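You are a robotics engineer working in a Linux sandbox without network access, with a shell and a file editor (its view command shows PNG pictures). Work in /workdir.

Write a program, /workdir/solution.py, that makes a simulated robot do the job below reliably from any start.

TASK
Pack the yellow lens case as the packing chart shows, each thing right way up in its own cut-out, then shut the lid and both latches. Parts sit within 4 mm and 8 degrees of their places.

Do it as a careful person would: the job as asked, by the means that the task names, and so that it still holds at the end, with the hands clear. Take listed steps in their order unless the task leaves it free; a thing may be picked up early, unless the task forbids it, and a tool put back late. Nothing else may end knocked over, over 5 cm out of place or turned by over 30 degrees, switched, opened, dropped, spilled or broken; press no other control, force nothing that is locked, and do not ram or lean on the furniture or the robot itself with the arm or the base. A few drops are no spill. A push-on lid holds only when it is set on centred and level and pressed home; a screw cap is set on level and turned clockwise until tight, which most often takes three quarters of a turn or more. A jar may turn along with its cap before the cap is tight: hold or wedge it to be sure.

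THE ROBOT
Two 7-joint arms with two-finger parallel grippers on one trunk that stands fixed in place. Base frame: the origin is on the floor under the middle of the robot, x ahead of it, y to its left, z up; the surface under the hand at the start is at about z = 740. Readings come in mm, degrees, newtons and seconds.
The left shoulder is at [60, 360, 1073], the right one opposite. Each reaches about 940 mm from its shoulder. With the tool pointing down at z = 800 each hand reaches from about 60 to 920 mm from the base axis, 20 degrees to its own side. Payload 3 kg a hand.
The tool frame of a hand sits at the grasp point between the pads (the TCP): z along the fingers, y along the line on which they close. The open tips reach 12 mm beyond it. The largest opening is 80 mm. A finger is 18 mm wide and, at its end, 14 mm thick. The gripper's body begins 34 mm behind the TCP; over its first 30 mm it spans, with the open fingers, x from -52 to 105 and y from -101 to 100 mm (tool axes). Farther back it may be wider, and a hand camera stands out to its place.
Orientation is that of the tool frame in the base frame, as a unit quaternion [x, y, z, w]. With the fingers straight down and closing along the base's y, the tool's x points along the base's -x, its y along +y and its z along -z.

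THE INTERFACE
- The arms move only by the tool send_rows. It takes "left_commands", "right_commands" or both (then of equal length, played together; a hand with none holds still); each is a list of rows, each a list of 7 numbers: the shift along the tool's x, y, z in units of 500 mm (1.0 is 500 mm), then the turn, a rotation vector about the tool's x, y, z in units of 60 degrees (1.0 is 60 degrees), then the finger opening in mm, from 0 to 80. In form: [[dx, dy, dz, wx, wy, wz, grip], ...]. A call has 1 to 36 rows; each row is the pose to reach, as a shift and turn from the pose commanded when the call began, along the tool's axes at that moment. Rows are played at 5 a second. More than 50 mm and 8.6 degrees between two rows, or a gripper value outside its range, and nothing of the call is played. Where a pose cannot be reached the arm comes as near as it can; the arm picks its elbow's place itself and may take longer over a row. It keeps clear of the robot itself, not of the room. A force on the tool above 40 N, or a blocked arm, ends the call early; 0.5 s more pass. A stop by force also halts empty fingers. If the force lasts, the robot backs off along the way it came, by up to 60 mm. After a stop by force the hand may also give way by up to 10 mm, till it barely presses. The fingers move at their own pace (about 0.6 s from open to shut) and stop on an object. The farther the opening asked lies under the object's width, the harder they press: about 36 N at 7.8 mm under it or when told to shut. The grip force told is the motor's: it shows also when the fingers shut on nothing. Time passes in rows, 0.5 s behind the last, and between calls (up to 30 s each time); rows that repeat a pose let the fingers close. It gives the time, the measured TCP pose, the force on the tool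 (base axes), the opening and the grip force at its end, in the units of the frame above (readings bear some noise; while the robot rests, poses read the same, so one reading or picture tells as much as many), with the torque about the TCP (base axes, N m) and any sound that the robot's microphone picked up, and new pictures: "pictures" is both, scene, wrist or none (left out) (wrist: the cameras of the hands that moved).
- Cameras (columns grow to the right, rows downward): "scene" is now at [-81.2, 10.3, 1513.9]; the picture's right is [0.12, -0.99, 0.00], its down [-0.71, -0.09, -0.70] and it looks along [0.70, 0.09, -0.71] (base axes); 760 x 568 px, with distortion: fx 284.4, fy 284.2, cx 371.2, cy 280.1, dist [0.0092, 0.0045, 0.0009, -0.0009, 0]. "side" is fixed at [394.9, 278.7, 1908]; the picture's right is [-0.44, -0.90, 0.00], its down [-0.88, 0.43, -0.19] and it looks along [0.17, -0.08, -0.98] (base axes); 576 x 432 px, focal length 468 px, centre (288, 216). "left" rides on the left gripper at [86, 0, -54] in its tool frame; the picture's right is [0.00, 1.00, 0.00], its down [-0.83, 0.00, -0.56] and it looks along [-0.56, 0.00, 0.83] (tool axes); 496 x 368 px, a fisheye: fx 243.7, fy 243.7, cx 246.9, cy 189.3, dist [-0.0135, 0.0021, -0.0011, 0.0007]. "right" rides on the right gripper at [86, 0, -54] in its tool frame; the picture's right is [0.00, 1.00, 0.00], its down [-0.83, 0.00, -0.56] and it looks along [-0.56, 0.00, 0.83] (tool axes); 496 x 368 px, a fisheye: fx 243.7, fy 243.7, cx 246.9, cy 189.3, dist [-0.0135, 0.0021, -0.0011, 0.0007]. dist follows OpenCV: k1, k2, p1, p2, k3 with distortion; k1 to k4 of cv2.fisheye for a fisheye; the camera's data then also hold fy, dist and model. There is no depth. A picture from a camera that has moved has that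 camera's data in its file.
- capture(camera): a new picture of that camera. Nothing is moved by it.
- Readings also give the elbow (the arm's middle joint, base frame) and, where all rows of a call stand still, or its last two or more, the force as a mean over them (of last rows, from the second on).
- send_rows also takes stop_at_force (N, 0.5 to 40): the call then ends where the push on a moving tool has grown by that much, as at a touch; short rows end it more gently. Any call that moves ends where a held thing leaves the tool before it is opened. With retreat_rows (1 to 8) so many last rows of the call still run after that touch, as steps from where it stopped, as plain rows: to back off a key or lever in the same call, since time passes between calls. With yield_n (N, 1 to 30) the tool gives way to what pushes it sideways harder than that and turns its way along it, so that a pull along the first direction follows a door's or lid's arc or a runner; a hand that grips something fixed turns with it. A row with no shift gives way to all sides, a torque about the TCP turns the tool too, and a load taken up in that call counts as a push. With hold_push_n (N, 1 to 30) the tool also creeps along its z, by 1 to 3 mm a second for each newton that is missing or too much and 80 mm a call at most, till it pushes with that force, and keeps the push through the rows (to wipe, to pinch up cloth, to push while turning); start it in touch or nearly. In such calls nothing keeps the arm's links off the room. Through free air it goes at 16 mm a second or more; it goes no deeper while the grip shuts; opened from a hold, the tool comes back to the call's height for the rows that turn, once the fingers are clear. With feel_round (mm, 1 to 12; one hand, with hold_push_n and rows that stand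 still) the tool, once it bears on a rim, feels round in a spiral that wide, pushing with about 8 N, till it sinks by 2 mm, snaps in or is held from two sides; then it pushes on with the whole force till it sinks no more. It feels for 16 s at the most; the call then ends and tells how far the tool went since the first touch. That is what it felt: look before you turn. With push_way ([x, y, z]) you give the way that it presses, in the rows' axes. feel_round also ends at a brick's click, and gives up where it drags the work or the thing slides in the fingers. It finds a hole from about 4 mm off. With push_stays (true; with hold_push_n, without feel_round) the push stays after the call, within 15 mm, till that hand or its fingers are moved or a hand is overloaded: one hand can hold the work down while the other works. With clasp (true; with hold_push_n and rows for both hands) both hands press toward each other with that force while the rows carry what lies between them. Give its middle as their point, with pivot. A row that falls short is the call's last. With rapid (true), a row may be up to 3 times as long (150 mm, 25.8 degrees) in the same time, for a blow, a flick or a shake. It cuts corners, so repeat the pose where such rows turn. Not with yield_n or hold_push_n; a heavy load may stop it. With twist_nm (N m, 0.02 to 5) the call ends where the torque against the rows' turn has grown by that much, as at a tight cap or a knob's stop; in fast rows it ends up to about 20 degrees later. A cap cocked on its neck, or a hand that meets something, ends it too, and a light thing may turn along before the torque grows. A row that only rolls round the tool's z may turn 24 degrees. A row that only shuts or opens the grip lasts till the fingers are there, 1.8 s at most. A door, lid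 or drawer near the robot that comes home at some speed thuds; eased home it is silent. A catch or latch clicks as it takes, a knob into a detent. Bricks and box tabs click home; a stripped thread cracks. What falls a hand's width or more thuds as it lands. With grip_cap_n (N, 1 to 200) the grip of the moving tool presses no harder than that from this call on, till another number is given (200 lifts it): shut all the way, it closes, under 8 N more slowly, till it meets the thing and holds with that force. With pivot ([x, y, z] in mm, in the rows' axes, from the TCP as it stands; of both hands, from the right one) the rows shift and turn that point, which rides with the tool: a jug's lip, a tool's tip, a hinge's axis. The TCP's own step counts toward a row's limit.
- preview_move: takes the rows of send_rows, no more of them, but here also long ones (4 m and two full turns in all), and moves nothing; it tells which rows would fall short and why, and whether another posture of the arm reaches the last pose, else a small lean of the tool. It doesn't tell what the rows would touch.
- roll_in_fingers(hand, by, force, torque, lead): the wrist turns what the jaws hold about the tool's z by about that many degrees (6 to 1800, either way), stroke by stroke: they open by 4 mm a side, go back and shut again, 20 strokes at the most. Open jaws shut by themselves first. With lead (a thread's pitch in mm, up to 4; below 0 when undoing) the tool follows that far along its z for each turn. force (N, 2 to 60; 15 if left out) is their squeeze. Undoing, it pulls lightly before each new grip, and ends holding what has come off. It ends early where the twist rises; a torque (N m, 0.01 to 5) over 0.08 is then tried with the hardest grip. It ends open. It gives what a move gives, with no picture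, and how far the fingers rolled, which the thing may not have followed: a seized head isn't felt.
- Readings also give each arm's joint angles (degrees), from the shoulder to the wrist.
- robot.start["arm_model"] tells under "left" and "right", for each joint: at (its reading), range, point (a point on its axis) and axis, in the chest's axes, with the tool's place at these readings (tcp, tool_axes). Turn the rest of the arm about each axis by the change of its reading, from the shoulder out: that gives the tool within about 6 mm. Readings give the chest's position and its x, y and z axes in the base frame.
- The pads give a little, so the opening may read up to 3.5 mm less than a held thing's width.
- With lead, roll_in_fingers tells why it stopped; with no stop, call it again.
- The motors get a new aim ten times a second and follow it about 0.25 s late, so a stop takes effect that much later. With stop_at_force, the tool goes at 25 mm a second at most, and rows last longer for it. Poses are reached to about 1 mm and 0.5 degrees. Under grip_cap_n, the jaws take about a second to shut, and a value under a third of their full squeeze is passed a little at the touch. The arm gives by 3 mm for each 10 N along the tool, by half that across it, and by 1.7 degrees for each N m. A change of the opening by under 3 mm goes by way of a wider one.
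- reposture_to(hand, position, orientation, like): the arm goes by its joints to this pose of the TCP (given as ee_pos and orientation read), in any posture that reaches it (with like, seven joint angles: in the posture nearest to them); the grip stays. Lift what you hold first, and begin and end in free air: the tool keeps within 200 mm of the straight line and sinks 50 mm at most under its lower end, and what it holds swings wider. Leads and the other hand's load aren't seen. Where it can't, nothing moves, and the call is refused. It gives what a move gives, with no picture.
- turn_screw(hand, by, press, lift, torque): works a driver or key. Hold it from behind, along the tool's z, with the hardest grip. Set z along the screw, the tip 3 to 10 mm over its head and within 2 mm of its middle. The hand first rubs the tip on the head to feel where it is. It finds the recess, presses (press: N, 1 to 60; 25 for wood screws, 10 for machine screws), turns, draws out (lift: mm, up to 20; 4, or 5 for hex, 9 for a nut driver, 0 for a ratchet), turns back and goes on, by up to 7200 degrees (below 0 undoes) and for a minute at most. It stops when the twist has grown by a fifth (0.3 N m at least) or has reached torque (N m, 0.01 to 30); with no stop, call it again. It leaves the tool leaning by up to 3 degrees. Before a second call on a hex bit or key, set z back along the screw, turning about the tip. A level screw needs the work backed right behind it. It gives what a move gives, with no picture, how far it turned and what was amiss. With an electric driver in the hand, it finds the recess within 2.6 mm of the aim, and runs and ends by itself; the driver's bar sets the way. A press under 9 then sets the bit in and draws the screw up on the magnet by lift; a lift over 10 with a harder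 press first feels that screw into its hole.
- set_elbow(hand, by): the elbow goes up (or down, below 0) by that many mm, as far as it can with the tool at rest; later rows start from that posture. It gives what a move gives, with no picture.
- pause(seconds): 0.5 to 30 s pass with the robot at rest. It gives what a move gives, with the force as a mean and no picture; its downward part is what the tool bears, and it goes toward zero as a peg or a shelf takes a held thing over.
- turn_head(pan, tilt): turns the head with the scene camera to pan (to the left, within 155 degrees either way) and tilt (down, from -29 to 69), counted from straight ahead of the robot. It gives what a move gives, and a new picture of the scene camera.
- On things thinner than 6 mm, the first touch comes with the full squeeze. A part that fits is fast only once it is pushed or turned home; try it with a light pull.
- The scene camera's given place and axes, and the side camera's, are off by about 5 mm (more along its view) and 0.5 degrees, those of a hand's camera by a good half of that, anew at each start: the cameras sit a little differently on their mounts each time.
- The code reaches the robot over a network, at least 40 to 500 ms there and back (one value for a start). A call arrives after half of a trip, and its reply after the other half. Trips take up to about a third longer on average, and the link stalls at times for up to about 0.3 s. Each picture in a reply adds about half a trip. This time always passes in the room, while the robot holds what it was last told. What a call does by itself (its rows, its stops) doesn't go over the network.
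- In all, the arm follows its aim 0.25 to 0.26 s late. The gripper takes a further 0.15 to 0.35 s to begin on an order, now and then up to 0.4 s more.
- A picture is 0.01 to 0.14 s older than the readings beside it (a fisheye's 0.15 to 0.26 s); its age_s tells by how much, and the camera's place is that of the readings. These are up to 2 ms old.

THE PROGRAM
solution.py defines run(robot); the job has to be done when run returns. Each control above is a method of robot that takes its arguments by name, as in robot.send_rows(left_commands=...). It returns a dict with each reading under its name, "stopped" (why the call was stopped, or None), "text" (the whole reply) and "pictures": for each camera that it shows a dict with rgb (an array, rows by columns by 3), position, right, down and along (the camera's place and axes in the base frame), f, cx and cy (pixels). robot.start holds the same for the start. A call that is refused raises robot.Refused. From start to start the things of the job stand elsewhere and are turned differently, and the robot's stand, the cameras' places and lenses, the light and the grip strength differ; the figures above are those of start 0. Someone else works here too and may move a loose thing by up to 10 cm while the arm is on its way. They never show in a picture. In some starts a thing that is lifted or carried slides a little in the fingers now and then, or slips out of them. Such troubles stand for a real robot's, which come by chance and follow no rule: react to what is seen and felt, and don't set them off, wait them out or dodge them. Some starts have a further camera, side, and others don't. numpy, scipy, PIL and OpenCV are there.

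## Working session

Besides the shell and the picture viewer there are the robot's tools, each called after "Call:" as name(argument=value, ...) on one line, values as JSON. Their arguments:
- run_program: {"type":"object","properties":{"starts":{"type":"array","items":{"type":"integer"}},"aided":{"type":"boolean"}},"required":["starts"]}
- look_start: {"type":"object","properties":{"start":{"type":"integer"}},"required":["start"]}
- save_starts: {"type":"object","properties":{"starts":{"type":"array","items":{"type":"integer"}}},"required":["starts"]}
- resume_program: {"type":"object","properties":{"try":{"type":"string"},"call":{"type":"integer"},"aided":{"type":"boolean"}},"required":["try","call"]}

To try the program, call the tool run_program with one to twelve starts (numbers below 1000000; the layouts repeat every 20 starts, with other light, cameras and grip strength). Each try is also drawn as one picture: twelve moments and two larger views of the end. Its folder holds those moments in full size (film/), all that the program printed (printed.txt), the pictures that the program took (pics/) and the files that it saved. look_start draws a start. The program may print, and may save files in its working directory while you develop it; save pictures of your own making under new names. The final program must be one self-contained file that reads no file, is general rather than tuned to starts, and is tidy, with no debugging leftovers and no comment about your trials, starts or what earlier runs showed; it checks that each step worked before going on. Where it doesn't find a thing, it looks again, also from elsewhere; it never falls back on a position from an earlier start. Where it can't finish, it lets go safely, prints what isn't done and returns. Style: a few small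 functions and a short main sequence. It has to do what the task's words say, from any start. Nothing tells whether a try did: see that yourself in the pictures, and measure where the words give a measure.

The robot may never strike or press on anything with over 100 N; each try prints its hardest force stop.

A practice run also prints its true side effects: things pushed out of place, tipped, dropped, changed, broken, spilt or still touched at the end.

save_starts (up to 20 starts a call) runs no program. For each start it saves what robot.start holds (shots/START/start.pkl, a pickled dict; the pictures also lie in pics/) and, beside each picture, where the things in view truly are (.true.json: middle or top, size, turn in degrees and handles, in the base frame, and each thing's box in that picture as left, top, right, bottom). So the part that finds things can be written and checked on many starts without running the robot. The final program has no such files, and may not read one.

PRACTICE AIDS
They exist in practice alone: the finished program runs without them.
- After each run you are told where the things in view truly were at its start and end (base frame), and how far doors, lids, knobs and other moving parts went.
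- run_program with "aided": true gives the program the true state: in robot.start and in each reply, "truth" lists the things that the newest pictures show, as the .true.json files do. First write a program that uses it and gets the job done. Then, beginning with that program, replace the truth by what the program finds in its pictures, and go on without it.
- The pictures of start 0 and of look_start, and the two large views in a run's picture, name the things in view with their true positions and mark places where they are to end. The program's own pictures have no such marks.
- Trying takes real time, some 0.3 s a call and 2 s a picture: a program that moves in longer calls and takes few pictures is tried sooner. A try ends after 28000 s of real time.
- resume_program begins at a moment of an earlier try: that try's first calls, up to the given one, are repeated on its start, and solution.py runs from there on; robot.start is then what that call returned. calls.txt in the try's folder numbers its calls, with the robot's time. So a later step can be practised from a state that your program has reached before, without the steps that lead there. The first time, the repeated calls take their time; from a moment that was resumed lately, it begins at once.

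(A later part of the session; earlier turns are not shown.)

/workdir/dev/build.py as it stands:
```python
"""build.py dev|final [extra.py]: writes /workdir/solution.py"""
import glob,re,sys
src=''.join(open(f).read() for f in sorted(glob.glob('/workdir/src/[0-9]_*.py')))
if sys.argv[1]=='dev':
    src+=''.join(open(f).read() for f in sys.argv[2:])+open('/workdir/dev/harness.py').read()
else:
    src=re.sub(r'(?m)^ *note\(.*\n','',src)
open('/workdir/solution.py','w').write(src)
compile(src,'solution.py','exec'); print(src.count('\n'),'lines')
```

```bash
cd /workdir && cp solution.py /tmp/solution_dev026.py && python3 dev/build.py final && grep -n -E "note\(|harness|pickle|open\(|truth|TODO|debug|start [0-9]|trial" solution.py; awk 'length>120' solution.py | wc -l; python3 -m pyflakes solution.py 2>&1 | head; sed -n 1,420p solution.py
```

```text
1818 lines
0
python3.13: No module named pyflakes
"""Packs the yellow lens case as its chart shows, then shuts the lid and both latches.

Lengths are in mm, angles in degrees, poses are 4 x 4 matrices in the base frame. The case's own
frame has its origin on the table under the middle of the body, x toward the hinge and z up.
"""
import itertools
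from contextlib import suppress
from dataclasses import dataclass, field
from functools import partial

import cv2
import numpy as np
from scipy.ndimage import map_coordinates
from scipy.spatial import cKDTree
from scipy.spatial.transform import Rotation

# ---------------------------------------------------------------------------------- geometry

X, Y, Z = np.eye(3)


def frame(at=(0, 0, 0), turn=(0, 0, 0)):
    pose = np.eye(4)
    pose[:3, :3] = cv2.Rodrigues(np.radians(np.array(turn, float)))[0]
    pose[:3, 3] = at
    return pose


def inverse(pose):
    return np.linalg.inv(pose)


def apply(pose, points):
    return points @ np.swapaxes(pose[..., :3, :3], -1, -2) + (pose[:3, 3] if pose.ndim == 2 else pose[:, None, :3, 3])


def unit(v):
    return v / (np.linalg.norm(v, axis=-1, keepdims=True) + 1e-9)


def turn_of(pose):
    return Rotation.from_matrix(pose[:3, :3]).as_rotvec(degrees=True)


def shifted(pose, by):
    return frame(by) @ pose


def distance(a, b):
    return np.linalg.norm(a[:3, 3] - b[:3, 3])


def angle_between(a, b):
    return np.linalg.norm(turn_of(inverse(a) @ b))


def dot(a, b):
    return (a * b).sum(-1, keepdims=True)


def nudged(pose, change, axes):
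    """The pose, shifted and turned about its own origin along the given axes."""
    moved = frame(turn=axes @ change[3:6]) @ pose
    moved[:3, 3] = pose[:3, 3] + axes @ change[:3]
    return moved


def box_points(low, high, step):
    """Points all over the surface of a box."""
    ticks = [np.linspace(a, b, int(np.ceil((b - a) / step)) + 1) for a, b in zip(low, high)]
    grid = np.stack(np.meshgrid(*ticks), -1).reshape(-1, 3)
    return grid[((grid == low) | (grid == high)).any(1)]


class Solids:
    """Boxes and cylinders, each given as (pose, half sizes, is it round about its z)."""

    def __init__(self, solids):
        self.into = inverse(np.array([s[0] for s in solids]))
        self.half = np.array([s[1] for s in solids], float)
        self.round = [s[2] for s in solids]

    def gaps(self, points, radii=0.0):
        """The gap between each solid (rows) and the nearest ball of each set of balls (columns)."""
        gaps = []
        for into, half, is_round in zip(self.into, self.half, self.round):
            x, y, z = np.abs(into[:3, :3] @ points.reshape(-1, 3).T + into[:3, 3:])
            sideways = [np.hypot(x, y) - half[0]] if is_round else [x - half[0], y - half[1]]
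            out = np.array([*sideways, z - half[2]])
            gap = np.sqrt((np.maximum(out, 0)**2).sum(0)) + np.minimum(out.max(0), 0)
            gaps.append((gap.reshape(points.shape[:-1]) - radii).min(-1))
        return np.array(gaps)

    def hide(self, points, eye):
        """Which points lie behind a solid as seen from the eye."""
        rays = (points - eye).T
        ways, hidden = rays / np.sqrt((rays**2).sum(0)), np.zeros(len(points), bool)
        for into, half in zip(self.into, self.half):
            start = apply(into, eye)
            cone = start @ start - half @ half
            near = np.flatnonzero(-start @ into[:3, :3] @ ways > (np.sqrt(cone) if cone > 0 else -np.inf))
            if len(near):
                ray = into[:3, :3] @ rays[:, near] + 1e-9
                a, b = (-half - start)[:, None] / ray, (half - start)[:, None] / ray
                enter, leave = np.minimum(a, b).max(0), np.maximum(a, b).min(0)
                hidden[near] |= (enter < leave) & (enter > 0) & (enter < 0.99)
        return hidden


def block(pose, low, high):
    return pose @ frame(np.add(low, high) / 2), np.subtract(high, low) / 2, False


# ------------------------------------------------------------------------ what things look like

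PALE, DARK, RED, ORANGE, YELLOW, GREEN, TEAL, BLUE, PURPLE = (1 << k for k in range(9))
CUT_OUT, GLOSSY = 0, DARK | YELLOW | ORANGE
# Each colour's hues end at this angle, and it counts as plain below this saturation.
HUES = ((13, RED, 0.24), (33, ORANGE, 0.38), (70, YELLOW, 0.38), (150, GREEN, 0.19),
        (192, TEAL, 0.24), (250, BLUE, 0.28), (330, PURPLE, 0.19), (361, RED, 0.24))
OUTWARD = np.array(list(itertools.product((-1, 1), repeat=3)))


@dataclass
class Shape:
    """Coloured skin points (point, normal, colours), edges (point, tangent, normal, colours on
    the left) and the corners of the convex hull, all about the middle of the shape."""
    size: np.ndarray
    skin: np.ndarray
    edges: np.ndarray = field(default_factory=lambda: np.zeros((0, 10)))
    hull: np.ndarray = None
    round: bool = False
    lettering: np.ndarray = None
    on_dark: object = None

    def __post_init__(self):
        self.size = np.array(self.size, float)
        self.tree = cKDTree(self.skin[:, :3])
        self.parts = [(np.zeros(3), self.size / 2)]
        self.spins = np.array([frame(turn=Z * a) for a in range(0, 360, 15 if self.round else 180)])
        self.surface = self.skin[:, :3] if self.hull is None else np.vstack([self.skin[::3, :3], self.hull[::3]])
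        self.core = self.surface[(self.surface @ OUTWARD.T).argmax(0)] * (1 - 18 / self.size.clip(18))

    def solids(self, pose, margin=0):
        return [(pose @ frame(middle), np.add(half, margin), self.round) for middle, half in self.parts]

    def yaws(self, face, step):
        """The turns about the vertical that give different poses with this face's turn."""
        return range(0, 360 if abs(face[2, 2]) < 0.9 else 1 if self.round else 180, step)

    def resting(self, face):
        """The pose on level ground with this face's turn."""
        return frame(Z * (np.abs(face[2, :3]) @ self.size) / 2) @ face


def rows_of(*columns):
    """Stacks per-point columns and constants into one array."""
    count = len(columns[0])
    return np.hstack([np.broadcast_to(c, (count, np.shape(c)[-1] if np.ndim(c) else 1)) for c in columns])


def spokes(count, phase=0.5):
    angle = (np.arange(count) + phase) * 2 * np.pi / count
    return np.c_[np.cos(angle), np.sin(angle), 0 * angle]


def loop(middle, size, corner=2.0):
    """Points and counter-clockwise tangents on a level circle or rectangle."""
    if len(size) == 1:
        out = spokes(int(size[0]))
        return middle + out * size[0] / 2, np.cross(Z, out)
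    points, tangents = [], []
    for out, depth, length in ((X, *size), (-X, *size), (Y, *size[::-1]), (-Y, *size[::-1])):
        along = np.linspace(-1, 1, int(length / 3))[:, None] * (length / 2 - corner)
        points.append(middle + out * depth / 2 + along * np.cross(Z, out))
        tangents.append(np.cross(Z, out) + 0 * along)
    return np.vstack(points), np.vstack(tangents)


def patch(middle, size, colours, step):
    """Skin points on a level circle or rectangle."""
    ticks = [((np.arange(n) + 0.5) / n - 0.5) * s for s in (size[0], size[-1]) for n in [max(2, round(s / step))]]
    points = np.stack(np.meshgrid(*ticks, [0.0]), -1).reshape(-1, 3)
    if len(size) == 1:
        points = points[np.linalg.norm(points, axis=1) < size[0] / 2 - 1]
    return rows_of(points + middle, Z, colours)


def placed(pose, skin):
    return np.c_[apply(pose, skin[:, :3]), skin[:, 3:6] @ pose[:3, :3].T, skin[:, 6]]


FACES = [frame(turn=t) for t in ((0, 0, 0), (0, 90, 0), (0, 180, 0), (90, 0, 0), (0, -90, 0), (-90, 0, 0))]
UPRIGHT, ON_EDGE, UPSIDE_DOWN, FLAT = FACES[:4]


def brick(size, colours, corner, step=7):
    """A box with rounded edges."""
    skin = []
    for face in FACES:
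        a, b, c = np.abs(face[:3, :3].T @ size)
        skin.append(placed(face, patch(Z * c / 2, (a - 2, b - 2), colours, step)))
    bulge = unit(np.array(list(itertools.product((0, 0.5, 1), repeat=3))[1:])) * corner
    hull = OUTWARD[:, None] * (np.array(size) / 2 - corner + bulge)
    return Shape(size, np.vstack(skin), hull=hull.reshape(-1, 3))


def lettered(shape, *marks):
    """Adds pale marks, each given as (face, middle, size), and their twins on the opposite side."""
    front = np.vstack([placed(frame(middle) @ face, patch(0 * Z, size, PALE, 1.5)) for face, middle, size in marks])
    shape.lettering = np.vstack([placed(spin, front) for spin in shape.spins])
    return shape


def lathe(height, profile, hull_from=0):
    """A round thing from its profile: (radius, height, colours up to the next point), from the top."""
    skin, edges, hull = [], [np.zeros((0, 10))], []
    for k, ((r0, z0, colours), (r1, z1, below)) in enumerate(zip(profile, profile[1:])):
        def ring(part, count):
            out = spokes(count)
            return (out * (r0 + part * (r1 - r0)) + Z * (z0 + part * (z1 - z0) - height / 2),
                    unit(out * (z0 - z1) + Z * (r1 - r0)))
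        rings = max(1, round(np.hypot(r1 - r0, z1 - z0) / 6))
        for part in (np.arange(rings) + 0.5) / rings:
            skin.append(rows_of(*ring(part, 4 + int((r0 + r1) / 2.5)), colours))
        points, normals = ring(1, 48)
        if k >= hull_from:
            hull.append(points)
        if not colours & below and (k == 0 or r0 == r1):
            way = -1 if colours == PALE else 1
            edges.append(rows_of(points, way * np.cross(Z, spokes(48)), normals, colours if way > 0 else below))
    width = 2 * max(p[0] for p in profile)
    return Shape((width, width, height), np.vstack(skin), np.vstack(edges), np.vstack(hull), True)


def portrait_lens(ring, band):
    """Its grey parts show dark against the table and pale against the foam."""
    return lathe(76, [(0, 76, GLOSSY), (18, 76, PALE), (23, 76, DARK | PALE), (25, 74, DARK | PALE), (25, 70, PALE),
                      (25, 54, ring), (25, 20, band), (23.5, 9, DARK | PALE), (20.5, 9, DARK), (20.5, 0, DARK),
                      (0, 0, DARK)])


def flash_unit():
    shape = brick((56, 34, 74), DARK, 3)
    x, y, z = shape.skin[:, :3].T
    shape.skin[(z > 10) & (np.abs(y) > 16), 6] = DARK | PALE
    shape.skin[z > 36.5, 6] = np.where((np.abs(x) < 22) & (np.abs(y) < 13), PALE, DARK)[z > 36.5]
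    shape.edges = rows_of(*loop(Z * 37.2, (44.8, 27.2)), Z, PALE)
    return shape


WIDE = lathe(60, [(0, 60, GLOSSY | PALE), (20.2, 60, RED), (26, 60, RED | DARK), (27.6, 59, RED | DARK),
                  (28, 55.5, RED), (28, 41, DARK), (28, 16, DARK), (26.5, 8, DARK), (22.5, 0, DARK), (0, 0, DARK)])
PORTRAIT = portrait_lens(DARK, DARK | PALE)
PORTRAIT.on_dark = portrait_lens(DARK | PALE, PALE)
FISHEYE = lathe(50, [(0, 50, GLOSSY | PALE), (16.2, 50, BLUE), (21, 50, BLUE), (22.5, 48, BLUE),
                     (22.5, 24, BLUE | DARK), (22.5, 14, BLUE), (21.3, 7, DARK), (18, 0, DARK), (0, 0, DARK)])
BLOWER = lathe(86, [(0, 86, DARK), (2, 86, DARK), (5, 64, TEAL), (11, 62, TEAL), (17, 57, TEAL), (20, 51, TEAL),
                    (21, 44, TEAL), (21, 20, TEAL), (20, 11, TEAL), (17, 4, TEAL), (13, 0, TEAL), (0, 0, TEAL)], 1)
BLOWER.parts = [(Z * -15, (21, 21, 28)), (Z * 28, (8, 8, 15))]
FLASH = flash_unit()
BATTERY = lettered(brick((38, 20, 54), ORANGE, 2.5), (FLAT, (0, -10, 10), (26, 9)))
WALLET = lettered(brick((58, 18, 58), RED, 3), (FLAT, (0, -9, 12), (44, 8)))
CARDS = lettered(brick((70, 14, 46), GREEN, 3), (FLAT, (0, -7, 10), (40, 9)))
BRUSH = lettered(brick((96, 16, 22), PURPLE, 4), (UPRIGHT, (27.5, 0, 11), (8, 10)),
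                 (FLAT, (27.5, -7.5, 8), (8, 3)), (FLAT, (-27.5, -7.5, 8), (8, 3)))

# The chart, in the order of packing: name, shape, telling colour, the middle of its cut-out's floor
# and its turn in the case's frame, and the height above its foot at which the pads take it.
CHART = (("air blower", BLOWER, TEAL, (46, -105, 10), 0, 58),
         ("fisheye lens", FISHEYE, BLUE, (46, -48, 36), 0, 46),
         ("portrait lens", PORTRAIT, DARK, (46, 18, 16), 0, 70),
         ("wide lens", WIDE, RED, (46, 94, 30), 0, 53),
         ("lens brush", BRUSH, PURPLE, (-70, 6, 50), 90, 21),
         ("card holder", CARDS, GREEN, (-62, -86, 38), 90, 41),
         ("filter wallet", WALLET, RED, (-14, -80, 28), 90, 52),
         ("battery", BATTERY, ORANGE, (-20, 34, 32), 0, 48),
         ("battery", BATTERY, ORANGE, (-20, -8, 32), 0, 48),
         ("flash unit", FLASH, DARK, (-40, 92, 18), 90, 66))
FOAM, RIM, LID_TOP = 60, 64, 108
HINGE, TAB, LID_OPEN = (100, 0, 64), np.array([-112, 0, 80]), 100
LATCH_PIVOTS, LATCH_OPEN = {"left": (-101, 85, 30), "right": (-101, -85, 30)}, 70


def cut_out_size(shape, turn):
    return shape.size[:1] + 2 if shape.round else shape.size[[1, 0] if turn else [0, 1]] + 2


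def lid_frame(angle):
    """Carries points of the shut lid to where they are at this opening, in the case's frame."""
    return frame(HINGE, Y * angle) @ frame(np.negative(HINGE))


def latch_frame(side, angle):
    return frame(LATCH_PIVOTS[side], -Y * angle)


def open_case():
    body = placed(frame(Z * 32), brick((190, 280, 64), YELLOW, 8, 20).skin)
    lid = placed(frame(Z * 86), brick((190, 280, 44), YELLOW, 8, 20).skin)
    body[body[:, 5] > 0.5, 6] = DARK | BLUE
    rim = loop(Z * RIM, (185, 275))[0][::3]
    lining = patch(Z * 98, (160, 250), DARK, 20) * (1, 1, 1, 1, 1, -1, 1)
    lid = np.vstack([lid[lid[:, 5] > -0.5], lining, rows_of(rim, -Z, YELLOW)])
    points, tangents = loop(Z * FOAM, (179, 269), 10)
    inward = np.cross(Z, tangents)
    edges = [rows_of(points, -tangents, inward + 0.05 * Z, YELLOW)[::2],
             rows_of(points + 3 * Z, -tangents, -inward + 0.05 * Z, YELLOW)[::2]]
    for _, shape, _, (x, y, _), turn, _ in CHART:
        edges.append(rows_of(*loop(np.array([x, y, FOAM]), cut_out_size(shape, turn)), Z, CUT_OUT))
    skin = np.vstack([body, rows_of(rim, Z, YELLOW), placed(lid_frame(LID_OPEN), lid)])
    return Shape((190, 280, 64), skin, np.vstack(edges))


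def shut_case():
    box = brick((190, 280, LID_TOP), YELLOW, 8, 20)
    return Shape(box.size, placed(frame(Z * LID_TOP / 2), box.skin), hull=box.hull + Z * LID_TOP / 2)


def chart_print(scale=1.325):
    marks = [(np.array([x, y, 0]) * scale, (cut_out_size(shape, turn) - 2) * scale, colour)
             for _, shape, colour, (x, y, _), turn, _ in CHART if colour != DARK and shape is not WIDE]
    return Shape((310, 420, 0), np.vstack([patch(*mark, 8) for mark in marks]),
                 np.vstack([rows_of(*loop(middle, size), Z, colour) for middle, size, colour in marks]))


CASE, SHUT_CASE, LATCH = open_case(), shut_case(), brick((6, 30, 44), DARK, 1)
BOARD, BOARD_REST = chart_print(), frame(Z * 127.5, Y * -60)


# ------------------------------------------------------------------------------------ vision

def colour_labels(rgb):
    """The picture balanced to its own white, and one colour label for each pixel."""
    image = cv2.GaussianBlur(rgb.astype(np.float32), (0, 0), 0.7)
    pixels = image[::3, ::3].reshape(-1, 3)
    pixels = pixels[(pixels.min(1) > 0.6 * pixels.max(1)) & (pixels.min(1) > 8)]
    bright = pixels.sum(1)
    low, high = np.percentile(bright, (70, 95))
    image /= np.median(pixels[(bright >= low) & (bright <= high)], axis=0)
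    hue, saturation, value = cv2.split(cv2.cvtColor(image, cv2.COLOR_RGB2HSV))
    tops, colours, least = map(np.array, zip(*HUES))
    band = np.searchsorted(tops, hue)
    plain = (saturation < least[band]) | (saturation * value < 0.09)
    return image, np.where(plain, np.where(value < 0.47, DARK, PALE), colours[band])


class View:
    """A picture with its camera. Mount is the camera's correction, shared by all its pictures."""

    def __init__(self, picture, mount, blinds=()):
        self.mount, self.blinds = mount, list(blinds)
        self.image, self.labels = colour_labels(picture["rgb"])
        self.told = frame(picture["position"])
        axes = np.array([picture["right"], picture["down"], picture["along"]]).T
        self.told[:3, :3] = Rotation.from_matrix(axes).as_matrix()
        self.fisheye = picture.get("model") == "fisheye"
        self.lens = np.array(picture.get("dist", np.zeros(5)), float)
        self.focal = np.array([picture["f"], picture.get("fy", picture["f"])])
        self.centre = np.array([picture["cx"], picture["cy"]])

    def pose(self, change=0.0):
        mount = self.mount + change
        return self.told @ frame(mount[:3], mount[3:])

    def eye(self):
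        return self.pose()[:3, 3]

    def pixels(self, points, change=0.0):
        local = apply(inverse(self.pose(change)), points)
        side, k = np.hypot(local[..., 0], local[..., 1]) + 1e-9, self.lens
        if self.fisheye:
            t = np.arctan2(side, local[..., 2])
            radius = t * (1 + t**2 * (k[0] + t**2 * (k[1] + t**2 * (k[2] + t**2 * k[3]))))
        else:
            t = side / np.maximum(local[..., 2], 1)
            radius = t * (1 + t**2 * (k[0] + t**2 * k[1]))
        return local[..., :2] * (radius / side)[..., None] * self.focal + self.centre

    def shows(self, points, solids):
        """The points' pixels, and which points are in the picture and not hidden."""
        pixels = self.pixels(points)
        shown = ((pixels > 3) & (pixels < np.array(self.labels.shape[::-1]) - 4)).all(-1)
        if self.fisheye:
            shown &= np.linalg.norm(pixels - self.centre, axis=-1) < 0.49 * self.labels.shape[1]
        if self.blinds or solids:
            shown[shown] = ~Solids(self.blinds + list(solids)).hide(points[shown], self.eye())
        return pixels, shown

    def index(self, pixels):
        whole = np.clip(np.rint(pixels), 0, np.array(self.labels.shape[::-1]) - 1).astype(int)
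        return whole[..., 1], whole[..., 0]

    def label_at(self, pixels):
        return self.labels[self.index(pixels)]

    def votes(self, colour, within, points, solids):
        """1 for the points that show within so many mm of this colour, -0.6 for those that show farther from it."""
        pixels, shown = self.shows(points, solids)
        away = cv2.distanceTransform((self.labels != colour).astype(np.uint8), cv2.DIST_L2, 3)[self.index(pixels)]
        return shown * np.where(away * np.linalg.norm(points - self.eye(), axis=1) < within * self.focal[0], 1, -0.6)

    def colour_at(self, pixels):
        where = [pixels[..., 1], pixels[..., 0]]
        return np.stack([map_coordinates(self.image[..., k], where, order=1, mode="nearest") for k in range(3)], -1)


def likeness(shape, poses, views, solids=(), most=160, backdrop=None):
    """How well the pictures' colours fit the shape at each pose (0 to 1), and how well it shows (0 to about 1).
    Parts that have the colours of their backdrop don't count as showing."""
    skin = shape.skin[(shape.skin[:, 6] != DARK | PALE)]
    skin = skin[np.random.default_rng(0).permutation(len(skin))[:most]]
    colours = skin[:, 6].astype(int)
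    groups = (colours[:, None] == np.unique(colours)).astype(float)
    glancing = np.where(colours & GLOSSY == GLOSSY, 0.45, 0.1)
    points, normals = apply(poses, skin[:, :3]), skin[:, 3:6] @ np.swapaxes(poses[:, :3, :3], 1, 2)
    seen, (right, total) = np.zeros(len(poses)), np.zeros((2, len(poses), groups.shape[1]))
    for view in views:
        ray = view.eye() - points
        pixels, shown = view.shows(points, solids)
```

Call:
run_program(starts=[160,161,162,163,164,165,166,167,168,169,170,171], aided=false)

```text
start 160: the program ran to its end; ended at 818 s after 410 calls; force stops 0; side effects: none; picture: runs/027_start160/film.png
truly, at the start (base frame, mm): wide lens middle [764.0, -128.0, 770.0], turned 77.0 degrees; portrait lens middle [822.0, 296.0, 778.0], turned -19.0 degrees; fisheye lens middle [716.0, 316.0, 765.0], turned 21.0 degrees; air blower middle [718.0, -215.0, 783.0], turned 171.0 degrees; flash unit middle [530.0, -131.0, 777.0], turned -6.0 degrees; orange battery middle [618.0, -97.0, 767.0], turned 17.0 degrees; orange battery middle [539.0, 421.0, 767.0], turned -142.0 degrees; filter wallet middle [838.0, 462.0, 769.0], turned -143.0 degrees; card holder middle [728.0, -325.0, 763.0], turned -157.0 degrees; lens brush middle [726.0, 520.0, 751.0], turned -56.0 degrees; left lens case latch middle [531.0, 183.0, 776.0], turned to 70.0 degrees (shut 0.0, open 70.0); yellow lens case middle [657.0, 98.0, 772.0], turned -90.0 degrees; right lens case latch middle [531.0, 13.0, 776.0], turned to 70.0 degrees (shut 0.0, open 70.0); lens case lid middle [813.0, 98.0, 898.0], turned to 100.0 degrees (shut 0.0, open 100.0)
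truly, at the end (base frame, mm): wide lens middle [707.0, 192.0, 800.0], turned 62.0 degrees; portrait lens middle [708.0, 116.0, 794.0], turned 7.0 degrees; fisheye lens middle [708.0, 51.0, 801.0], turned 21.0 degrees; air blower middle [707.0, -7.0, 793.0], turned 167.0 degrees; flash unit middle [621.0, 190.0, 795.0], turned 90.0 degrees; orange battery middle [642.0, 90.0, 799.0], turned 90.0 degrees; orange battery middle [641.0, 132.0, 799.0], turned -90.0 degrees; filter wallet middle [649.0, 18.0, 797.0], turned 90.0 degrees; card holder middle [600.0, 12.0, 801.0], turned -90.0 degrees; lens brush middle [592.0, 104.0, 801.0], turned -90.0 degrees; left lens case latch middle [556.0, 184.0, 800.0], turned to 0.0 degrees (shut 0.0, open 70.0)
truly, parts that move: left lens case latch turns from 0 (shut) to 70 (open) degrees: 70 at the start, -0 to 70 on the way, 0 at the end; right lens case latch turns from 0 (shut) to 70 (open) degrees: 70 at the start, 0 to 70 on the way, 0 at the end; lens case lid turns from 0 (shut) to 100 (open) degrees: 100 at the start, -0 to 100 on the way, -0 at the end
Setback: the right arm stopped: stopped (right hand): the held thing left the tool; the commanded pose is now the measured one.
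The case is packed, and its lid and both latches are shut.

start 161: the program ran to its end; ended at 630 s after 326 calls; force stops 0; side effects: none; picture: runs/027_start161/film.png
truly, at the start (base frame, mm): wide lens middle [592.0, -267.0, 770.0], turned -110.0 degrees; portrait lens middle [718.0, 237.0, 778.0], turned 50.0 degrees; fisheye lens middle [501.0, 174.0, 765.0], turned 68.0 degrees; air blower middle [552.0, -370.0, 783.0], turned -106.0 degrees; flash unit middle [724.0, -276.0, 777.0], turned 63.0 degrees; orange battery middle [426.0, -220.0, 767.0], turned -12.0 degrees; orange battery middle [577.0, 197.0, 767.0], turned -2.0 degrees; filter wallet middle [433.0, 238.0, 769.0], turned -173.0 degrees; card holder middle [470.0, -347.0, 763.0], turned 76.0 degrees; lens brush middle [398.0, 88.0, 751.0], turned -38.0 degrees; lens case lid middle [713.0, -52.0, 898.0], turned to 100.0 degrees (shut 0.0, open 100.0); yellow lens case middle [557.0, -52.0, 772.0], turned -90.0 degrees; left lens case latch middle [431.0, 33.0, 776.0], turned to 70.0 degrees (shut 0.0, open 70.0); packing chart middle [917.0, 259.0, 873.0], turned -86.0 degrees; right lens case latch middle [431.0, -137.0, 776.0], turned to 70.0 degrees (shut 0.0, open 70.0)
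truly, at the end (base frame, mm): wide lens middle [607.0, 42.0, 800.0], turned -121.0 degrees; fisheye lens middle [607.0, -101.0, 801.0], turned 94.0 degrees; air blower middle [607.0, -157.0, 793.0], turned -93.0 degrees; flash unit middle [521.0, 40.0, 795.0], turned 90.0 degrees; orange battery middle [542.0, -60.0, 799.0], turned -90.0 degrees; card holder middle [500.0, -138.0, 801.0], turned 90.0 degrees; lens brush middle [491.0, -46.0, 801.0], turned -90.0 degrees; left lens case latch middle [455.0, 34.0, 800.0], turned to 0.0 degrees (shut 0.0, open 70.0); right lens case latch middle [454.0, -136.0, 800.0], turned to 0.1 degrees (shut 0.0, open 70.0)
truly, parts that move: lens case lid turns from 0 (shut) to 100 (open) degrees: 100 at the start, -0 to 100 on the way, -0 at the end; left lens case latch turns from 0 (shut) to 70 (open) degrees: 70 at the start, 0 to 70 on the way, 0 at the end; right lens case latch turns from 0 (shut) to 70 (open) degrees: 70 at the start, 0.1 to 70 on the way, 0.1 at the end
The case is packed, and its lid and both latches are shut.

start 162: the program ran to its end; ended at 554 s after 331 calls; force stops 0; side effects: none; picture: runs/027_start162/film.png
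truly, at the start (base frame, mm): wide lens middle [748.0, -164.0, 770.0], turned 132.0 degrees; portrait lens middle [558.0, 338.0, 778.0], turned -106.0 degrees; fisheye lens middle [446.0, 218.0, 765.0], turned -3.0 degrees; air blower middle [430.0, -546.0, 783.0], turned 173.0 degrees; flash unit middle [358.0, -191.0, 777.0], turned -12.0 degrees; orange battery middle [519.0, -503.0, 767.0], turned -137.0 degrees; orange battery middle [354.0, 130.0, 767.0], turned -102.0 degrees; filter wallet middle [489.0, 417.0, 769.0], turned 5.0 degrees; card holder middle [453.0, -264.0, 763.0], turned -20.0 degrees; lens brush middle [455.0, 333.0, 751.0], turned 173.0 degrees; lens case lid middle [663.0, -52.0, 898.0], turned to 100.0 degrees (shut 0.0, open 100.0); packing chart middle [814.0, 220.0, 873.0], turned -93.0 degrees; right lens case latch middle [381.0, -137.0, 776.0], turned to 70.0 degrees (shut 0.0, open 70.0); yellow lens case middle [507.0, -52.0, 772.0], turned -90.0 degrees; left lens case latch middle [381.0, 33.0, 776.0], turned to 70.0 degrees (shut 0.0, open 70.0)
truly, at the end (base frame, mm): wide lens middle [558.0, 41.0, 800.0], turned -45.0 degrees; fisheye lens middle [557.0, -101.0, 801.0], turned 26.0 degrees; air blower middle [556.0, -157.0, 793.0], turned -144.0 degrees; flash unit middle [471.0, 39.0, 795.0], turned 90.0 degrees; orange battery middle [492.0, -60.0, 799.0], turned -90.0 degrees; orange battery middle [491.0, -18.0, 799.0], turned -90.0 degrees; filter wallet middle [496.0, -133.0, 797.0], turned -90.0 degrees; card holder middle [449.0, -138.0, 801.0], turned 89.0 degrees; lens brush middle [441.0, -47.0, 801.0], turned 90.0 degrees; left lens case latch middle [405.0, 33.0, 800.0], turned to 0.0 degrees (shut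 0.0, open 70.0); right lens case latch middle [405.0, -137.0, 800.0], turned to 0.0 degrees (shut 0.0, open 70.0)
truly, parts that move: lens case lid turns from 0 (shut) to 100 (open) degrees: 100 at the start, -0 to 100 on the way, -0 at the end; right lens case latch turns from 0 (shut) to 70 (open) degrees: 70 at the start, 0 to 70 on the way, 0 at the end; left lens case latch turns from 0 (shut) to 70 (open) degrees: 70 at the start, 0 to 70 on the way, 0 at the end
The case is packed, and its lid and both latches are shut.

start 163: the program ran to its end; ended at 677 s after 370 calls; force stops 0; side effects: none; picture: runs/027_start163/film.png
truly, at the start (base frame, mm): wide lens middle [682.0, -26.0, 770.0], turned -138.0 degrees; portrait lens middle [606.0, 591.0, 778.0], turned 76.0 degrees; fisheye lens middle [522.0, 311.0, 765.0], turned -9.0 degrees; air blower middle [725.0, -146.0, 783.0], turned -49.0 degrees; flash unit middle [571.0, -155.0, 777.0], turned 149.0 degrees; orange battery middle [619.0, -305.0, 767.0], turned -52.0 degrees; orange battery middle [456.0, 298.0, 767.0], turned 54.0 degrees; filter wallet middle [663.0, 360.0, 769.0], turned 134.0 degrees; card holder middle [398.0, -198.0, 763.0], turned 102.0 degrees; lens brush middle [353.0, 439.0, 751.0], turned -114.0 degrees; lens case lid middle [663.0, 98.0, 898.0], turned to 100.0 degrees (shut 0.0, open 100.0); left lens case latch middle [381.0, 183.0, 776.0], turned to 70.0 degrees (shut 0.0, open 70.0); yellow lens case middle [507.0, 98.0, 772.0], turned -90.0 degrees; packing chart middle [833.0, 420.0, 873.0], turned -89.0 degrees; right lens case latch middle [381.0, 13.0, 776.0], turned to 70.0 degrees (shut 0.0, open 70.0)
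truly, at the end (base frame, mm): wide lens middle [557.0, 192.0, 800.0], turned -87.0 degrees; portrait lens middle [557.0, 116.0, 794.0], turned 29.0 degrees; fisheye lens middle [557.0, 49.0, 801.0], turned 5.0 degrees; air blower middle [557.0, -7.0, 793.0], turned -52.0 degrees; flash unit middle [472.0, 190.0, 795.0], turned -90.0 degrees; orange battery middle [491.0, 90.0, 799.0], turned -90.0 degrees; orange battery middle [491.0, 132.0, 799.0], turned 90.0 degrees; filter wallet middle [497.0, 19.0, 797.0], turned 90.0 degrees; card holder middle [450.0, 12.0, 801.0], turned 90.0 degrees; lens brush middle [442.0, 104.0, 801.0], turned 89.0 degrees; left lens case latch middle [406.0, 184.0, 800.0], turned to 0.0 degrees (shut 0.0, open 70.0); right lens case latch middle [405.0, 14.0, 800.0], turned to 0.0 degrees (shut 0.0, open 70.0)
truly, parts that move: lens case lid turns from 0 (shut) to 100 (open) degrees: 100 at the start, -0 to 100 on the way, -0 at the end; left lens case latch turns from 0 (shut) to 70 (open) degrees: 70 at the start, 0 to 70 on the way, 0 at the end; right lens case latch turns from 0 (shut) to 70 (open) degrees: 70 at the start, 0 to 70 on the way, 0 at the end
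The case is packed, and its lid and both latches are shut.

start 164: the program ran to its end; ended at 729 s after 338 calls; force stops 0; side effects: none; picture: runs/027_start164/film.png
truly, at the start (base frame, mm): wide lens middle [562.0, -255.0, 770.0], turned -73.0 degrees; portrait lens middle [646.0, 423.0, 778.0], turned -75.0 degrees; fisheye lens middle [429.0, 208.0, 765.0], turned 38.0 degrees; air blower middle [792.0, -311.0, 783.0], turned -37.0 degrees; flash unit middle [414.0, -525.0, 777.0], turned 62.0 degrees; orange battery middle [335.0, -287.0, 767.0], turned -180.0 degrees; orange battery middle [604.0, 195.0, 767.0], turned 6.0 degrees; filter wallet middle [654.0, 307.0, 769.0], turned 173.0 degrees; card holder middle [424.0, -287.0, 763.0], turned -16.0 degrees; lens brush middle [515.0, 262.0, 751.0], turned -61.0 degrees; lens case lid middle [663.0, -52.0, 898.0], turned to 100.0 degrees (shut 0.0, open 100.0); packing chart middle [832.0, 229.0, 873.0], turned -90.0 degrees; yellow lens case middle [507.0, -52.0, 772.0], turned -90.0 degrees; right lens case latch middle [381.0, -137.0, 776.0], turned to 70.0 degrees (shut 0.0, open 70.0); left lens case latch middle [381.0, 33.0, 776.0], turned to 70.0 degrees (shut 0.0, open 70.0)
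truly, at the end (base frame, mm): wide lens middle [557.0, 42.0, 800.0], turned -109.0 degrees; portrait lens middle [556.0, -35.0, 794.0], turned -64.0 degrees; fisheye lens middle [557.0, -101.0, 801.0], turned 62.0 degrees; air blower middle [558.0, -158.0, 793.0], turned -104.0 degrees; orange battery middle [492.0, -62.0, 799.0], turned 90.0 degrees; filter wallet middle [497.0, -133.0, 797.0], turned 90.0 degrees; card holder middle [449.0, -138.0, 801.0], turned 91.0 degrees; lens brush middle [442.0, -47.0, 801.0], turned -90.0 degrees; right lens case latch middle [405.0, -138.0, 800.0], turned to 0.0 degrees (shut 0.0, open 70.0); left lens case latch middle [404.0, 32.0, 800.0], turned to 0.0 degrees (shut 0.0, open 70.0)
truly, parts that move: lens case lid turns from 0 (shut) to 100 (open) degrees: 100 at the start, -0 to 100 on the way, -0 at the end; right lens case latch turns from 0 (shut) to 70 (open) degrees: 70 at the start, -0 to 70 on the way, 0 at the end; left lens case latch turns from 0 (shut) to 70 (open) degrees: 70 at the start, 0 to 70 on the way, 0 at the end
The case is packed, and its lid and both latches are shut.

start 165: the program ran to its end; ended at 1192 s after 607 calls; force stops 0; side effects: none; picture: runs/027_start165/film.png
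truly, at the start (base frame, mm): wide lens middle [788.0, -37.0, 770.0], turned 156.0 degrees; portrait lens middle [688.0, 506.0, 778.0], turned -141.0 degrees; fisheye lens middle [520.0, 372.0, 765.0], turned -40.0 degrees; air blower middle [700.0, -303.0, 783.0], turned 36.0 degrees; flash unit middle [487.0, -191.0, 777.0], turned 30.0 degrees; orange battery middle [406.0, -284.0, 767.0], turned -33.0 degrees; orange battery middle [730.0, 242.0, 767.0], turned 116.0 degrees; filter wallet middle [496.0, 523.0, 769.0], turned 134.0 degrees; card holder middle [639.0, -181.0, 763.0], turned -176.0 degrees; lens brush middle [418.0, 355.0, 751.0], turned 75.0 degrees; lens case lid middle [713.0, 98.0, 898.0], turned to 100.0 degrees (shut 0.0, open 100.0); right lens case latch middle [431.0, 13.0, 776.0], turned to 70.0 degrees (shut 0.0, open 70.0); left lens case latch middle [431.0, 183.0, 776.0], turned to 70.0 degrees (shut 0.0, open 70.0); yellow lens case middle [557.0, 98.0, 772.0], turned -90.0 degrees; packing chart middle [868.0, 463.0, 873.0], turned -91.0 degrees
truly, at the end (base frame, mm): wide lens middle [607.0, 192.0, 800.0], turned -125.0 degrees; portrait lens middle [606.0, 115.0, 794.0], turned -128.0 degrees; fisheye lens middle [606.0, 50.0, 801.0], turned -40.0 degrees; air blower middle [606.0, -7.0, 793.0], turned 55.0 degrees; flash unit middle [521.0, 190.0, 795.0], turned 90.0 degrees; orange battery middle [542.0, 90.0, 799.0], turned -90.0 degrees; orange battery middle [540.0, 132.0, 799.0], turned 90.0 degrees; filter wallet middle [547.0, 17.0, 797.0], turned 90.0 degrees; card holder middle [499.0, 12.0, 801.0], turned -91.0 degrees; left lens case latch middle [455.0, 184.0, 800.0], turned to 0.0 degrees (shut 0.0,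 open 70.0); right lens case latch middle [454.0, 14.0, 800.0], turned to 0.0 degrees (shut 0.0, open 70.0)
truly, parts that move: lens case lid turns from 0 (shut) to 100 (open) degrees: 100 at the start, -0 to 100 on the way, -0 at the end; right lens case latch turns from 0 (shut) to 70 (open) degrees: 70 at the start, 0 to 70 on the way, 0 at the end; left lens case latch turns from 0 (shut) to 70 (open) degrees: 70 at the start, 0 to 70 on the way, 0 at the end
Setback: the portrait lens is not where it was.
Setback: the right arm stopped: stopped (right hand): the held thing left the tool; the commanded pose is now the measured one.
Setback: the left arm stopped: stopped in row 7 (left hand): the held thing left the tool; the commanded pose is now the measured one.
Setback: the left arm stopped: stopped in row 7 (left hand): the held thing left the tool; the commanded pose is now the measured one.
The case is packed, and its lid and both latches are shut.

start 166: the program ran to its end; ended at 860 s after 391 calls; force stops 0; side effects: none; picture: runs/027_start166/film.png
truly, at the start (base frame, mm): wide lens middle [642.0, -220.0, 770.0], turned -17.0 degrees; portrait lens middle [574.0, 366.0, 778.0], turned -156.0 degrees; fisheye lens middle [431.0, 239.0, 765.0], turned 82.0 degrees; air blower middle [619.0, -354.0, 783.0], turned 177.0 degrees; flash unit middle [509.0, -234.0, 777.0], turned 20.0 degrees; orange battery middle [686.0, -435.0, 767.0], turned -97.0 degrees; orange battery middle [738.0, 465.0, 767.0], turned 119.0 degrees; filter wallet middle [617.0, 291.0, 769.0], turned 136.0 degrees; card holder middle [497.0, -315.0, 763.0], turned 53.0 degrees; lens brush middle [531.0, 262.0, 751.0], turned -56.0 degrees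; right lens case latch middle [431.0, -37.0, 776.0], turned to 70.0 degrees (shut 0.0, open 70.0); lens case lid middle [713.0, 48.0, 898.0], turned to 100.0 degrees (shut 0.0, open 100.0); left lens case latch middle [431.0, 133.0, 776.0], turned to 70.0 degrees (shut 0.0, open 70.0); yellow lens case middle [557.0, 48.0, 772.0], turned -90.0 degrees; packing chart middle [889.0, 311.0, 873.0], turned -91.0 degrees
truly, at the end (base frame, mm): wide lens middle [607.0, 142.0, 800.0], turned -40.0 degrees; portrait lens middle [607.0, 65.0, 794.0], turned -124.0 degrees; fisheye lens middle [607.0, 0.0, 801.0], turned -99.0 degrees; air blower middle [607.0, -58.0, 793.0], turned -173.0 degrees; flash unit middle [520.0, 139.0, 795.0], turned 90.0 degrees; orange battery middle [541.0, 40.0, 799.0], turned -90.0 degrees; orange battery middle [540.0, 82.0, 799.0], turned 90.0 degrees; filter wallet middle [547.0, -31.0, 797.0], turned 90.0 degrees; card holder middle [500.0, -38.0, 801.0], turned 90.0 degrees; lens brush middle [491.0, 54.0, 801.0], turned -90.0 degrees; right lens case latch middle [455.0, -37.0, 800.0], turned to 0.0 degrees (shut 0.0, open 70.0); left lens case latch middle [455.0, 133.0, 800.0], turned to 0.0 degrees (shut 0.0, open 70.0)
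truly, parts that move: right lens case latch turns from 0 (shut) to 70 (open) degrees: 70 at the start, 0 to 70 on the way, 0 at the end; lens case lid turns from 0 (shut) to 100 (open) degrees: 100 at the start, -0 to 100 on the way, -0 at the end; left lens case latch turns from 0 (shut) to 70 (open) degrees: 70 at the start, -0 to 70 on the way, 0 at the end
Setback: the left arm stopped: stopped (left hand): the held thing left the tool; the commanded pose is now the measured one.
The case is packed, and its lid and both latches are shut.

start 167: the program ran to its end; ended at 798 s after 441 calls; force stops 0; side effects: none; picture: runs/027_start167/film.png
truly, at the start (base frame, mm): wide lens middle [826.0, -238.0, 770.0], turned 12.0 degrees; portrait lens middle [724.0, 450.0, 778.0], turned -154.0 degrees; fisheye lens middle [707.0, 318.0, 765.0], turned -105.0 degrees; air blower middle [600.0, -274.0, 783.0], turned 143.0 degrees; flash unit middle [519.0, -205.0, 777.0], turned 17.0 degrees; orange battery middle [669.0, -301.0, 767.0], turned 65.0 degrees; orange battery middle [533.0, 223.0, 767.0], turned 165.0 degrees; filter wallet middle [556.0, 337.0, 769.0], turned -177.0 degrees; card holder middle [521.0, -467.0, 763.0], turned 45.0 degrees; lens brush middle [527.0, 420.0, 751.0], turned -91.0 degrees; right lens case latch middle [531.0, -87.0, 776.0], turned to 70.0 degrees (shut 0.0, open 70.0); lens case lid middle [813.0, -2.0, 898.0], turned to 100.0 degrees (shut 0.0, open 100.0); left lens case latch middle [531.0, 83.0, 776.0], turned to 70.0 degrees (shut 0.0, open 70.0); yellow lens case middle [657.0, -2.0, 772.0], turned -90.0 degrees; packing chart middle [919.0, 312.0, 873.0], turned -99.0 degrees
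truly, at the end (base frame, mm): wide lens middle [708.0, 92.0, 800.0], turned -38.0 degrees; portrait lens middle [707.0, 17.0, 794.0], turned -146.0 degrees; fisheye lens middle [706.0, -50.0, 801.0], turned -73.0 degrees; air blower middle [705.0, -107.0, 793.0], turned 164.0 degrees; flash unit middle [621.0, 91.0, 795.0], turned 89.0 degrees; orange battery middle [640.0, -8.0, 799.0], turned 89.0 degrees; orange battery middle [640.0, 34.0, 799.0], turned -90.0 degrees; filter wallet middle [647.0, -81.0, 797.0], turned 89.0 degrees; card holder middle [597.0, -86.0, 801.0], turned 89.0 degrees; lens brush middle [591.0, 6.0, 801.0], turned -90.0 degrees; left lens case latch middle [555.0, 85.0, 800.0], turned to 0.0 degrees (shut 0.0, open 70.0)
truly, parts that move: right lens case latch turns from 0 (shut) to 70 (open) degrees: 70 at the start, -0 to 70 on the way, 0 at the end; lens case lid turns from 0 (shut) to 100 (open) degrees: 100 at the start, -0 to 100 on the way, -0 at the end; left lens case latch turns from 0 (shut) to 70 (open) degrees: 70 at the start, 0 to 70 on the way, 0 at the end
Setback: the right arm stopped: stopped (right hand): the held thing left the tool; the commanded pose is now the measured one.
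Setback: the left arm stopped: stopped (left hand): the held thing left the tool; the commanded pose is now the measured one.
The case is packed, and its lid and both latches are shut.

start 168: the program ran to its end; ended at 676 s after 339 calls; force stops 0; side effects: none; picture: runs/027_start168/film.png
truly, at the start (base frame, mm): wide lens middle [783.0, -193.0, 770.0], turned -98.0 degrees; portrait lens middle [593.0, 335.0, 778.0], turned 35.0 degrees; fisheye lens middle [625.0, 227.0, 765.0], turned -65.0 degrees; air blower middle [471.0, -369.0, 783.0], turned -17.0 degrees; flash unit middle [527.0, -198.0, 777.0], turned 30.0 degrees; orange battery middle [634.0, -320.0, 767.0], turned -121.0 degrees; orange battery middle [720.0, 454.0, 767.0], turned -102.0 degrees; filter wallet middle [454.0, 166.0, 769.0], turned -134.0 degrees; card holder middle [902.0, -257.0, 763.0], turned 135.0 degrees; lens brush middle [497.0, 327.0, 751.0], turned 46.0 degrees; left lens case latch middle [481.0, 83.0, 776.0], turned to 70.0 degrees (shut 0.0, open 70.0); right lens case latch middle [481.0, -87.0, 776.0], turned to 70.0 degrees (shut 0.0, open 70.0); lens case lid middle [763.0, -2.0, 898.0], turned to 100.0 degrees (shut 0.0, open 100.0); yellow lens case middle [607.0, -2.0, 772.0], turned -90.0 degrees
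truly, at the end (base frame, mm): wide lens middle [658.0, 92.0, 800.0], turned -151.0 degrees; portrait lens middle [657.0, 15.0, 794.0], turned 53.0 degrees; fisheye lens middle [656.0, -51.0, 801.0], turned -38.0 degrees; air blower middle [656.0, -107.0, 793.0], turned -11.0 degrees; flash unit middle [572.0, 90.0, 795.0], turned 90.0 degrees; orange battery middle [591.0, -10.0, 799.0], turned -90.0 degrees; orange battery middle [591.0, 32.0, 799.0], turned -90.0 degrees; filter wallet middle [597.0, -82.0, 797.0], turned -90.0 degrees; card holder middle [548.0, -87.0, 801.0], turned -90.0 degrees; lens brush middle [542.0, 5.0, 801.0], turned -90.0 degrees; left lens case latch middle [505.0, 84.0, 800.0], turned to 0.0 degrees (shut 0.0, open 70.0); right lens case latch middle [504.0, -86.0, 800.0], turned to 0.0 degrees (shut 0.0, open 70.0)
truly, parts that move: left lens case latch turns from 0 (shut) to 70 (open) degrees: 70 at the start, 0 to 70 on the way, 0 at the end; right lens case latch turns from 0 (shut) to 70 (open) degrees: 70 at the start, 0 to 70 on the way, 0 at the end; lens case lid turns from 0 (shut) to 100 (open) degrees: 100 at the start, -0 to 100 on the way, -0 at the end
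The case is packed, and its lid and both latches are shut.

start 169: the program ran to its end; ended at 853 s after 448 calls; force stops 0; side effects: none; picture: runs/027_start169/film.png
truly, at the start (base frame, mm): wide lens middle [700.0, -287.0, 770.0], turned 175.0 degrees; portrait lens middle [727.0, 426.0, 778.0], turned 109.0 degrees; fisheye lens middle [755.0, 252.0, 765.0], turned -126.0 degrees; air blower middle [794.0, -394.0, 783.0], turned 80.0 degrees; flash unit middle [609.0, -346.0, 777.0], turned -168.0 degrees; orange battery middle [599.0, -260.0, 767.0], turned 80.0 degrees; orange battery middle [587.0, 339.0, 767.0], turned 147.0 degrees; filter wallet middle [648.0, 471.0, 769.0], turned 95.0 degrees; card holder middle [538.0, -239.0, 763.0], turned 73.0 degrees; lens brush middle [599.0, 287.0, 751.0], turned 6.0 degrees; left lens case latch middle [531.0, 133.0, 776.0], turned to 70.0 degrees (shut 0.0, open 70.0); right lens case latch middle [531.0, -37.0, 776.0], turned to 70.0 degrees (shut 0.0, open 70.0); lens case lid middle [813.0, 48.0, 898.0], turned to 100.0 degrees (shut 0.0, open 100.0); yellow lens case middle [657.0, 48.0, 772.0], turned -90.0 degrees
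truly, at the end (base frame, mm): wide lens middle [708.0, 143.0, 800.0], turned -167.0 degrees; portrait lens middle [707.0, 67.0, 794.0], turned 123.0 degrees; fisheye lens middle [707.0, 1.0, 801.0], turned -107.0 degrees; air blower middle [707.0, -57.0, 793.0], turned 90.0 degrees; flash unit middle [622.0, 141.0, 795.0], turned -90.0 degrees; orange battery middle [642.0, 42.0, 799.0], turned 90.0 degrees; orange battery middle [642.0, 84.0, 799.0], turned 90.0 degrees; filter wallet middle [648.0, -30.0, 797.0], turned 90.0 degrees; card holder middle [600.0, -37.0, 801.0], turned 90.0 degrees; lens brush middle [593.0, 56.0, 801.0], turned -90.0 degrees; left lens case latch middle [556.0, 135.0, 800.0], turned to 0.0 degrees (shut 0.0, open 70.0)
truly, parts that move: left lens case latch turns from 0 (shut) to 70 (open) degrees: 70 at the start, 0 to 70 on the way, 0 at the end; right lens case latch turns from 0 (shut) to 70 (open) degrees: 70 at the start, -0 to 70 on the way, -0 at the end; lens case lid turns from 0 (shut) to 100 (open) degrees: 100 at the start, -0 to 100 on the way, -0 at the end
Setback: the left arm stopped: stopped in row 7 (left hand): the held thing left the tool; the commanded pose is now the measured one.
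Setback: the left arm stopped: stopped in row 7 (left hand): the held thing left the tool; the commanded pose is now the measured one.
The case is packed, and its lid and both latches are shut.

start 170: the program ran to its end; ended at 836 s after 394 calls; force stops 0; side effects: none; picture: runs/027_start170/film.png
truly, at the start (base frame, mm): wide lens middle [862.0, -145.0, 770.0], turned -1.0 degrees; portrait lens middle [762.0, 397.0, 778.0], turned 106.0 degrees; fisheye lens middle [628.0, 373.0, 765.0], turned -41.0 degrees; air blower middle [641.0, -283.0, 783.0], turned 151.0 degrees; flash unit middle [838.0, -302.0, 777.0], turned 39.0 degrees; orange battery middle [621.0, -170.0, 767.0], turned -77.0 degrees; orange battery middle [609.0, 519.0, 767.0], turned -34.0 degrees; filter wallet middle [776.0, 295.0, 769.0], turned -21.0 degrees; card holder middle [511.0, -63.0, 763.0], turned -87.0 degrees; lens brush middle [763.0, 566.0, 751.0], turned -171.0 degrees; left lens case latch middle [531.0, 183.0, 776.0], turned to 70.0 degrees (shut 0.0, open 70.0); right lens case latch middle [531.0, 13.0, 776.0], turned to 70.0 degrees (shut 0.0, open 70.0); lens case lid middle [813.0, 98.0, 898.0], turned to 100.0 degrees (shut 0.0, open 100.0); yellow lens case middle [657.0, 98.0, 772.0], turned -90.0 degrees
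truly, at the end (base frame, mm): wide lens middle [708.0, 192.0, 800.0], turned -4.0 degrees; portrait lens middle [707.0, 116.0, 794.0], turned 127.0 degrees; fisheye lens middle [708.0, 49.0, 801.0], turned -27.0 degrees; air blower middle [707.0, -8.0, 793.0], turned 159.0 degrees; flash unit middle [621.0, 189.0, 795.0], turned 90.0 degrees; orange battery middle [643.0, 131.0, 799.0], turned -90.0 degrees; orange battery middle [642.0, 90.0, 799.0], turned -91.0 degrees; filter wallet middle [647.0, 19.0, 797.0], turned -90.0 degrees; card holder middle [599.0, 11.0, 801.0], turned -90.0 degrees; lens brush middle [591.0, 103.0, 801.0], turned 90.0 degrees
truly, parts that move: left lens case latch turns from 0 (shut) to 70 (open) degrees: 70 at the start, 0 to 70 on the way, 0 at the end; right lens case latch turns from 0 (shut) to 70 (open) degrees: 70 at the start, -0 to 70 on the way, 0 at the end; lens case lid turns from 0 (shut) to 100 (open) degrees: 100 at the start, -0 to 100 on the way, -0 at the end
Setback: the right arm stopped: stopped in row 7 (right hand): the held thing left the tool; the commanded pose is now the measured one.
The case is packed, and its lid and both latches are shut.

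start 171: the program ran to its end; ended at 721 s after 375 calls; force stops 0; side effects: none; picture: runs/027_start171/film.png
truly, at the start (base frame, mm): wide lens middle [539.0, -355.0, 770.0], turned -82.0 degrees; portrait lens middle [655.0, 237.0, 778.0], turned -26.0 degrees; fisheye lens middle [578.0, 238.0, 765.0], turned -162.0 degrees; air blower middle [643.0, -350.0, 783.0], turned 178.0 degrees; flash unit middle [434.0, -426.0, 777.0], turned 7.0 degrees; orange battery middle [528.0, -264.0, 767.0], turned 95.0 degrees; orange battery middle [772.0, 415.0, 767.0], turned 97.0 degrees; filter wallet middle [594.0, 398.0, 769.0], turned -53.0 degrees; card holder middle [436.0, -275.0, 763.0], turned 40.0 degrees; lens brush middle [474.0, 195.0, 751.0], turned -135.0 degrees; lens case lid middle [713.0, -52.0, 898.0], turned to 100.0 degrees (shut 0.0, open 100.0); left lens case latch middle [431.0, 33.0, 776.0], turned to 70.0 degrees (shut 0.0, open 70.0); yellow lens case middle [557.0, -52.0, 772.0], turned -90.0 degrees; packing chart middle [933.0, 221.0, 873.0], turned -91.0 degrees; right lens case latch middle [431.0, -137.0, 776.0], turned to 70.0 degrees (shut 0.0, open 70.0)
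truly, at the end (base frame, mm): wide lens middle [607.0, 42.0, 800.0], turned -90.0 degrees; portrait lens middle [608.0, -33.0, 794.0], turned 5.0 degrees; fisheye lens middle [607.0, -98.0, 801.0], turned -137.0 degrees; air blower middle [606.0, -156.0, 793.0], turned -174.0 degrees; flash unit middle [521.0, 41.0, 795.0], turned 89.0 degrees; orange battery middle [540.0, -16.0, 799.0], turned 90.0 degrees; orange battery middle [541.0, -58.0, 799.0], turned 90.0 degrees; card holder middle [498.0, -137.0, 801.0], turned 89.0 degrees; lens brush middle [490.0, -45.0, 801.0], turned 90.0 degrees; left lens case latch middle [455.0, 35.0, 800.0], turned to 0.0 degrees (shut 0.0, open 70.0); right lens case latch middle [454.0, -135.0, 800.0], turned to 0.0 degrees (shut 0.0, open 70.0)
truly, parts that move: lens case lid turns from 0 (shut) to 100 (open) degrees: 100 at the start, -0 to 100 on the way, -0 at the end; left lens case latch turns from 0 (shut) to 70 (open) degrees: 70 at the start, 0 to 70 on the way, 0 at the end; right lens case latch turns from 0 (shut) to 70 (open) degrees: 70 at the start, 0 to 70 on the way, 0 at the end
Setback: the right arm stopped: stopped in row 7 (right hand): the held thing left the tool; the commanded pose is now the measured one.
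The case is packed, and its lid and both latches are shut.
```

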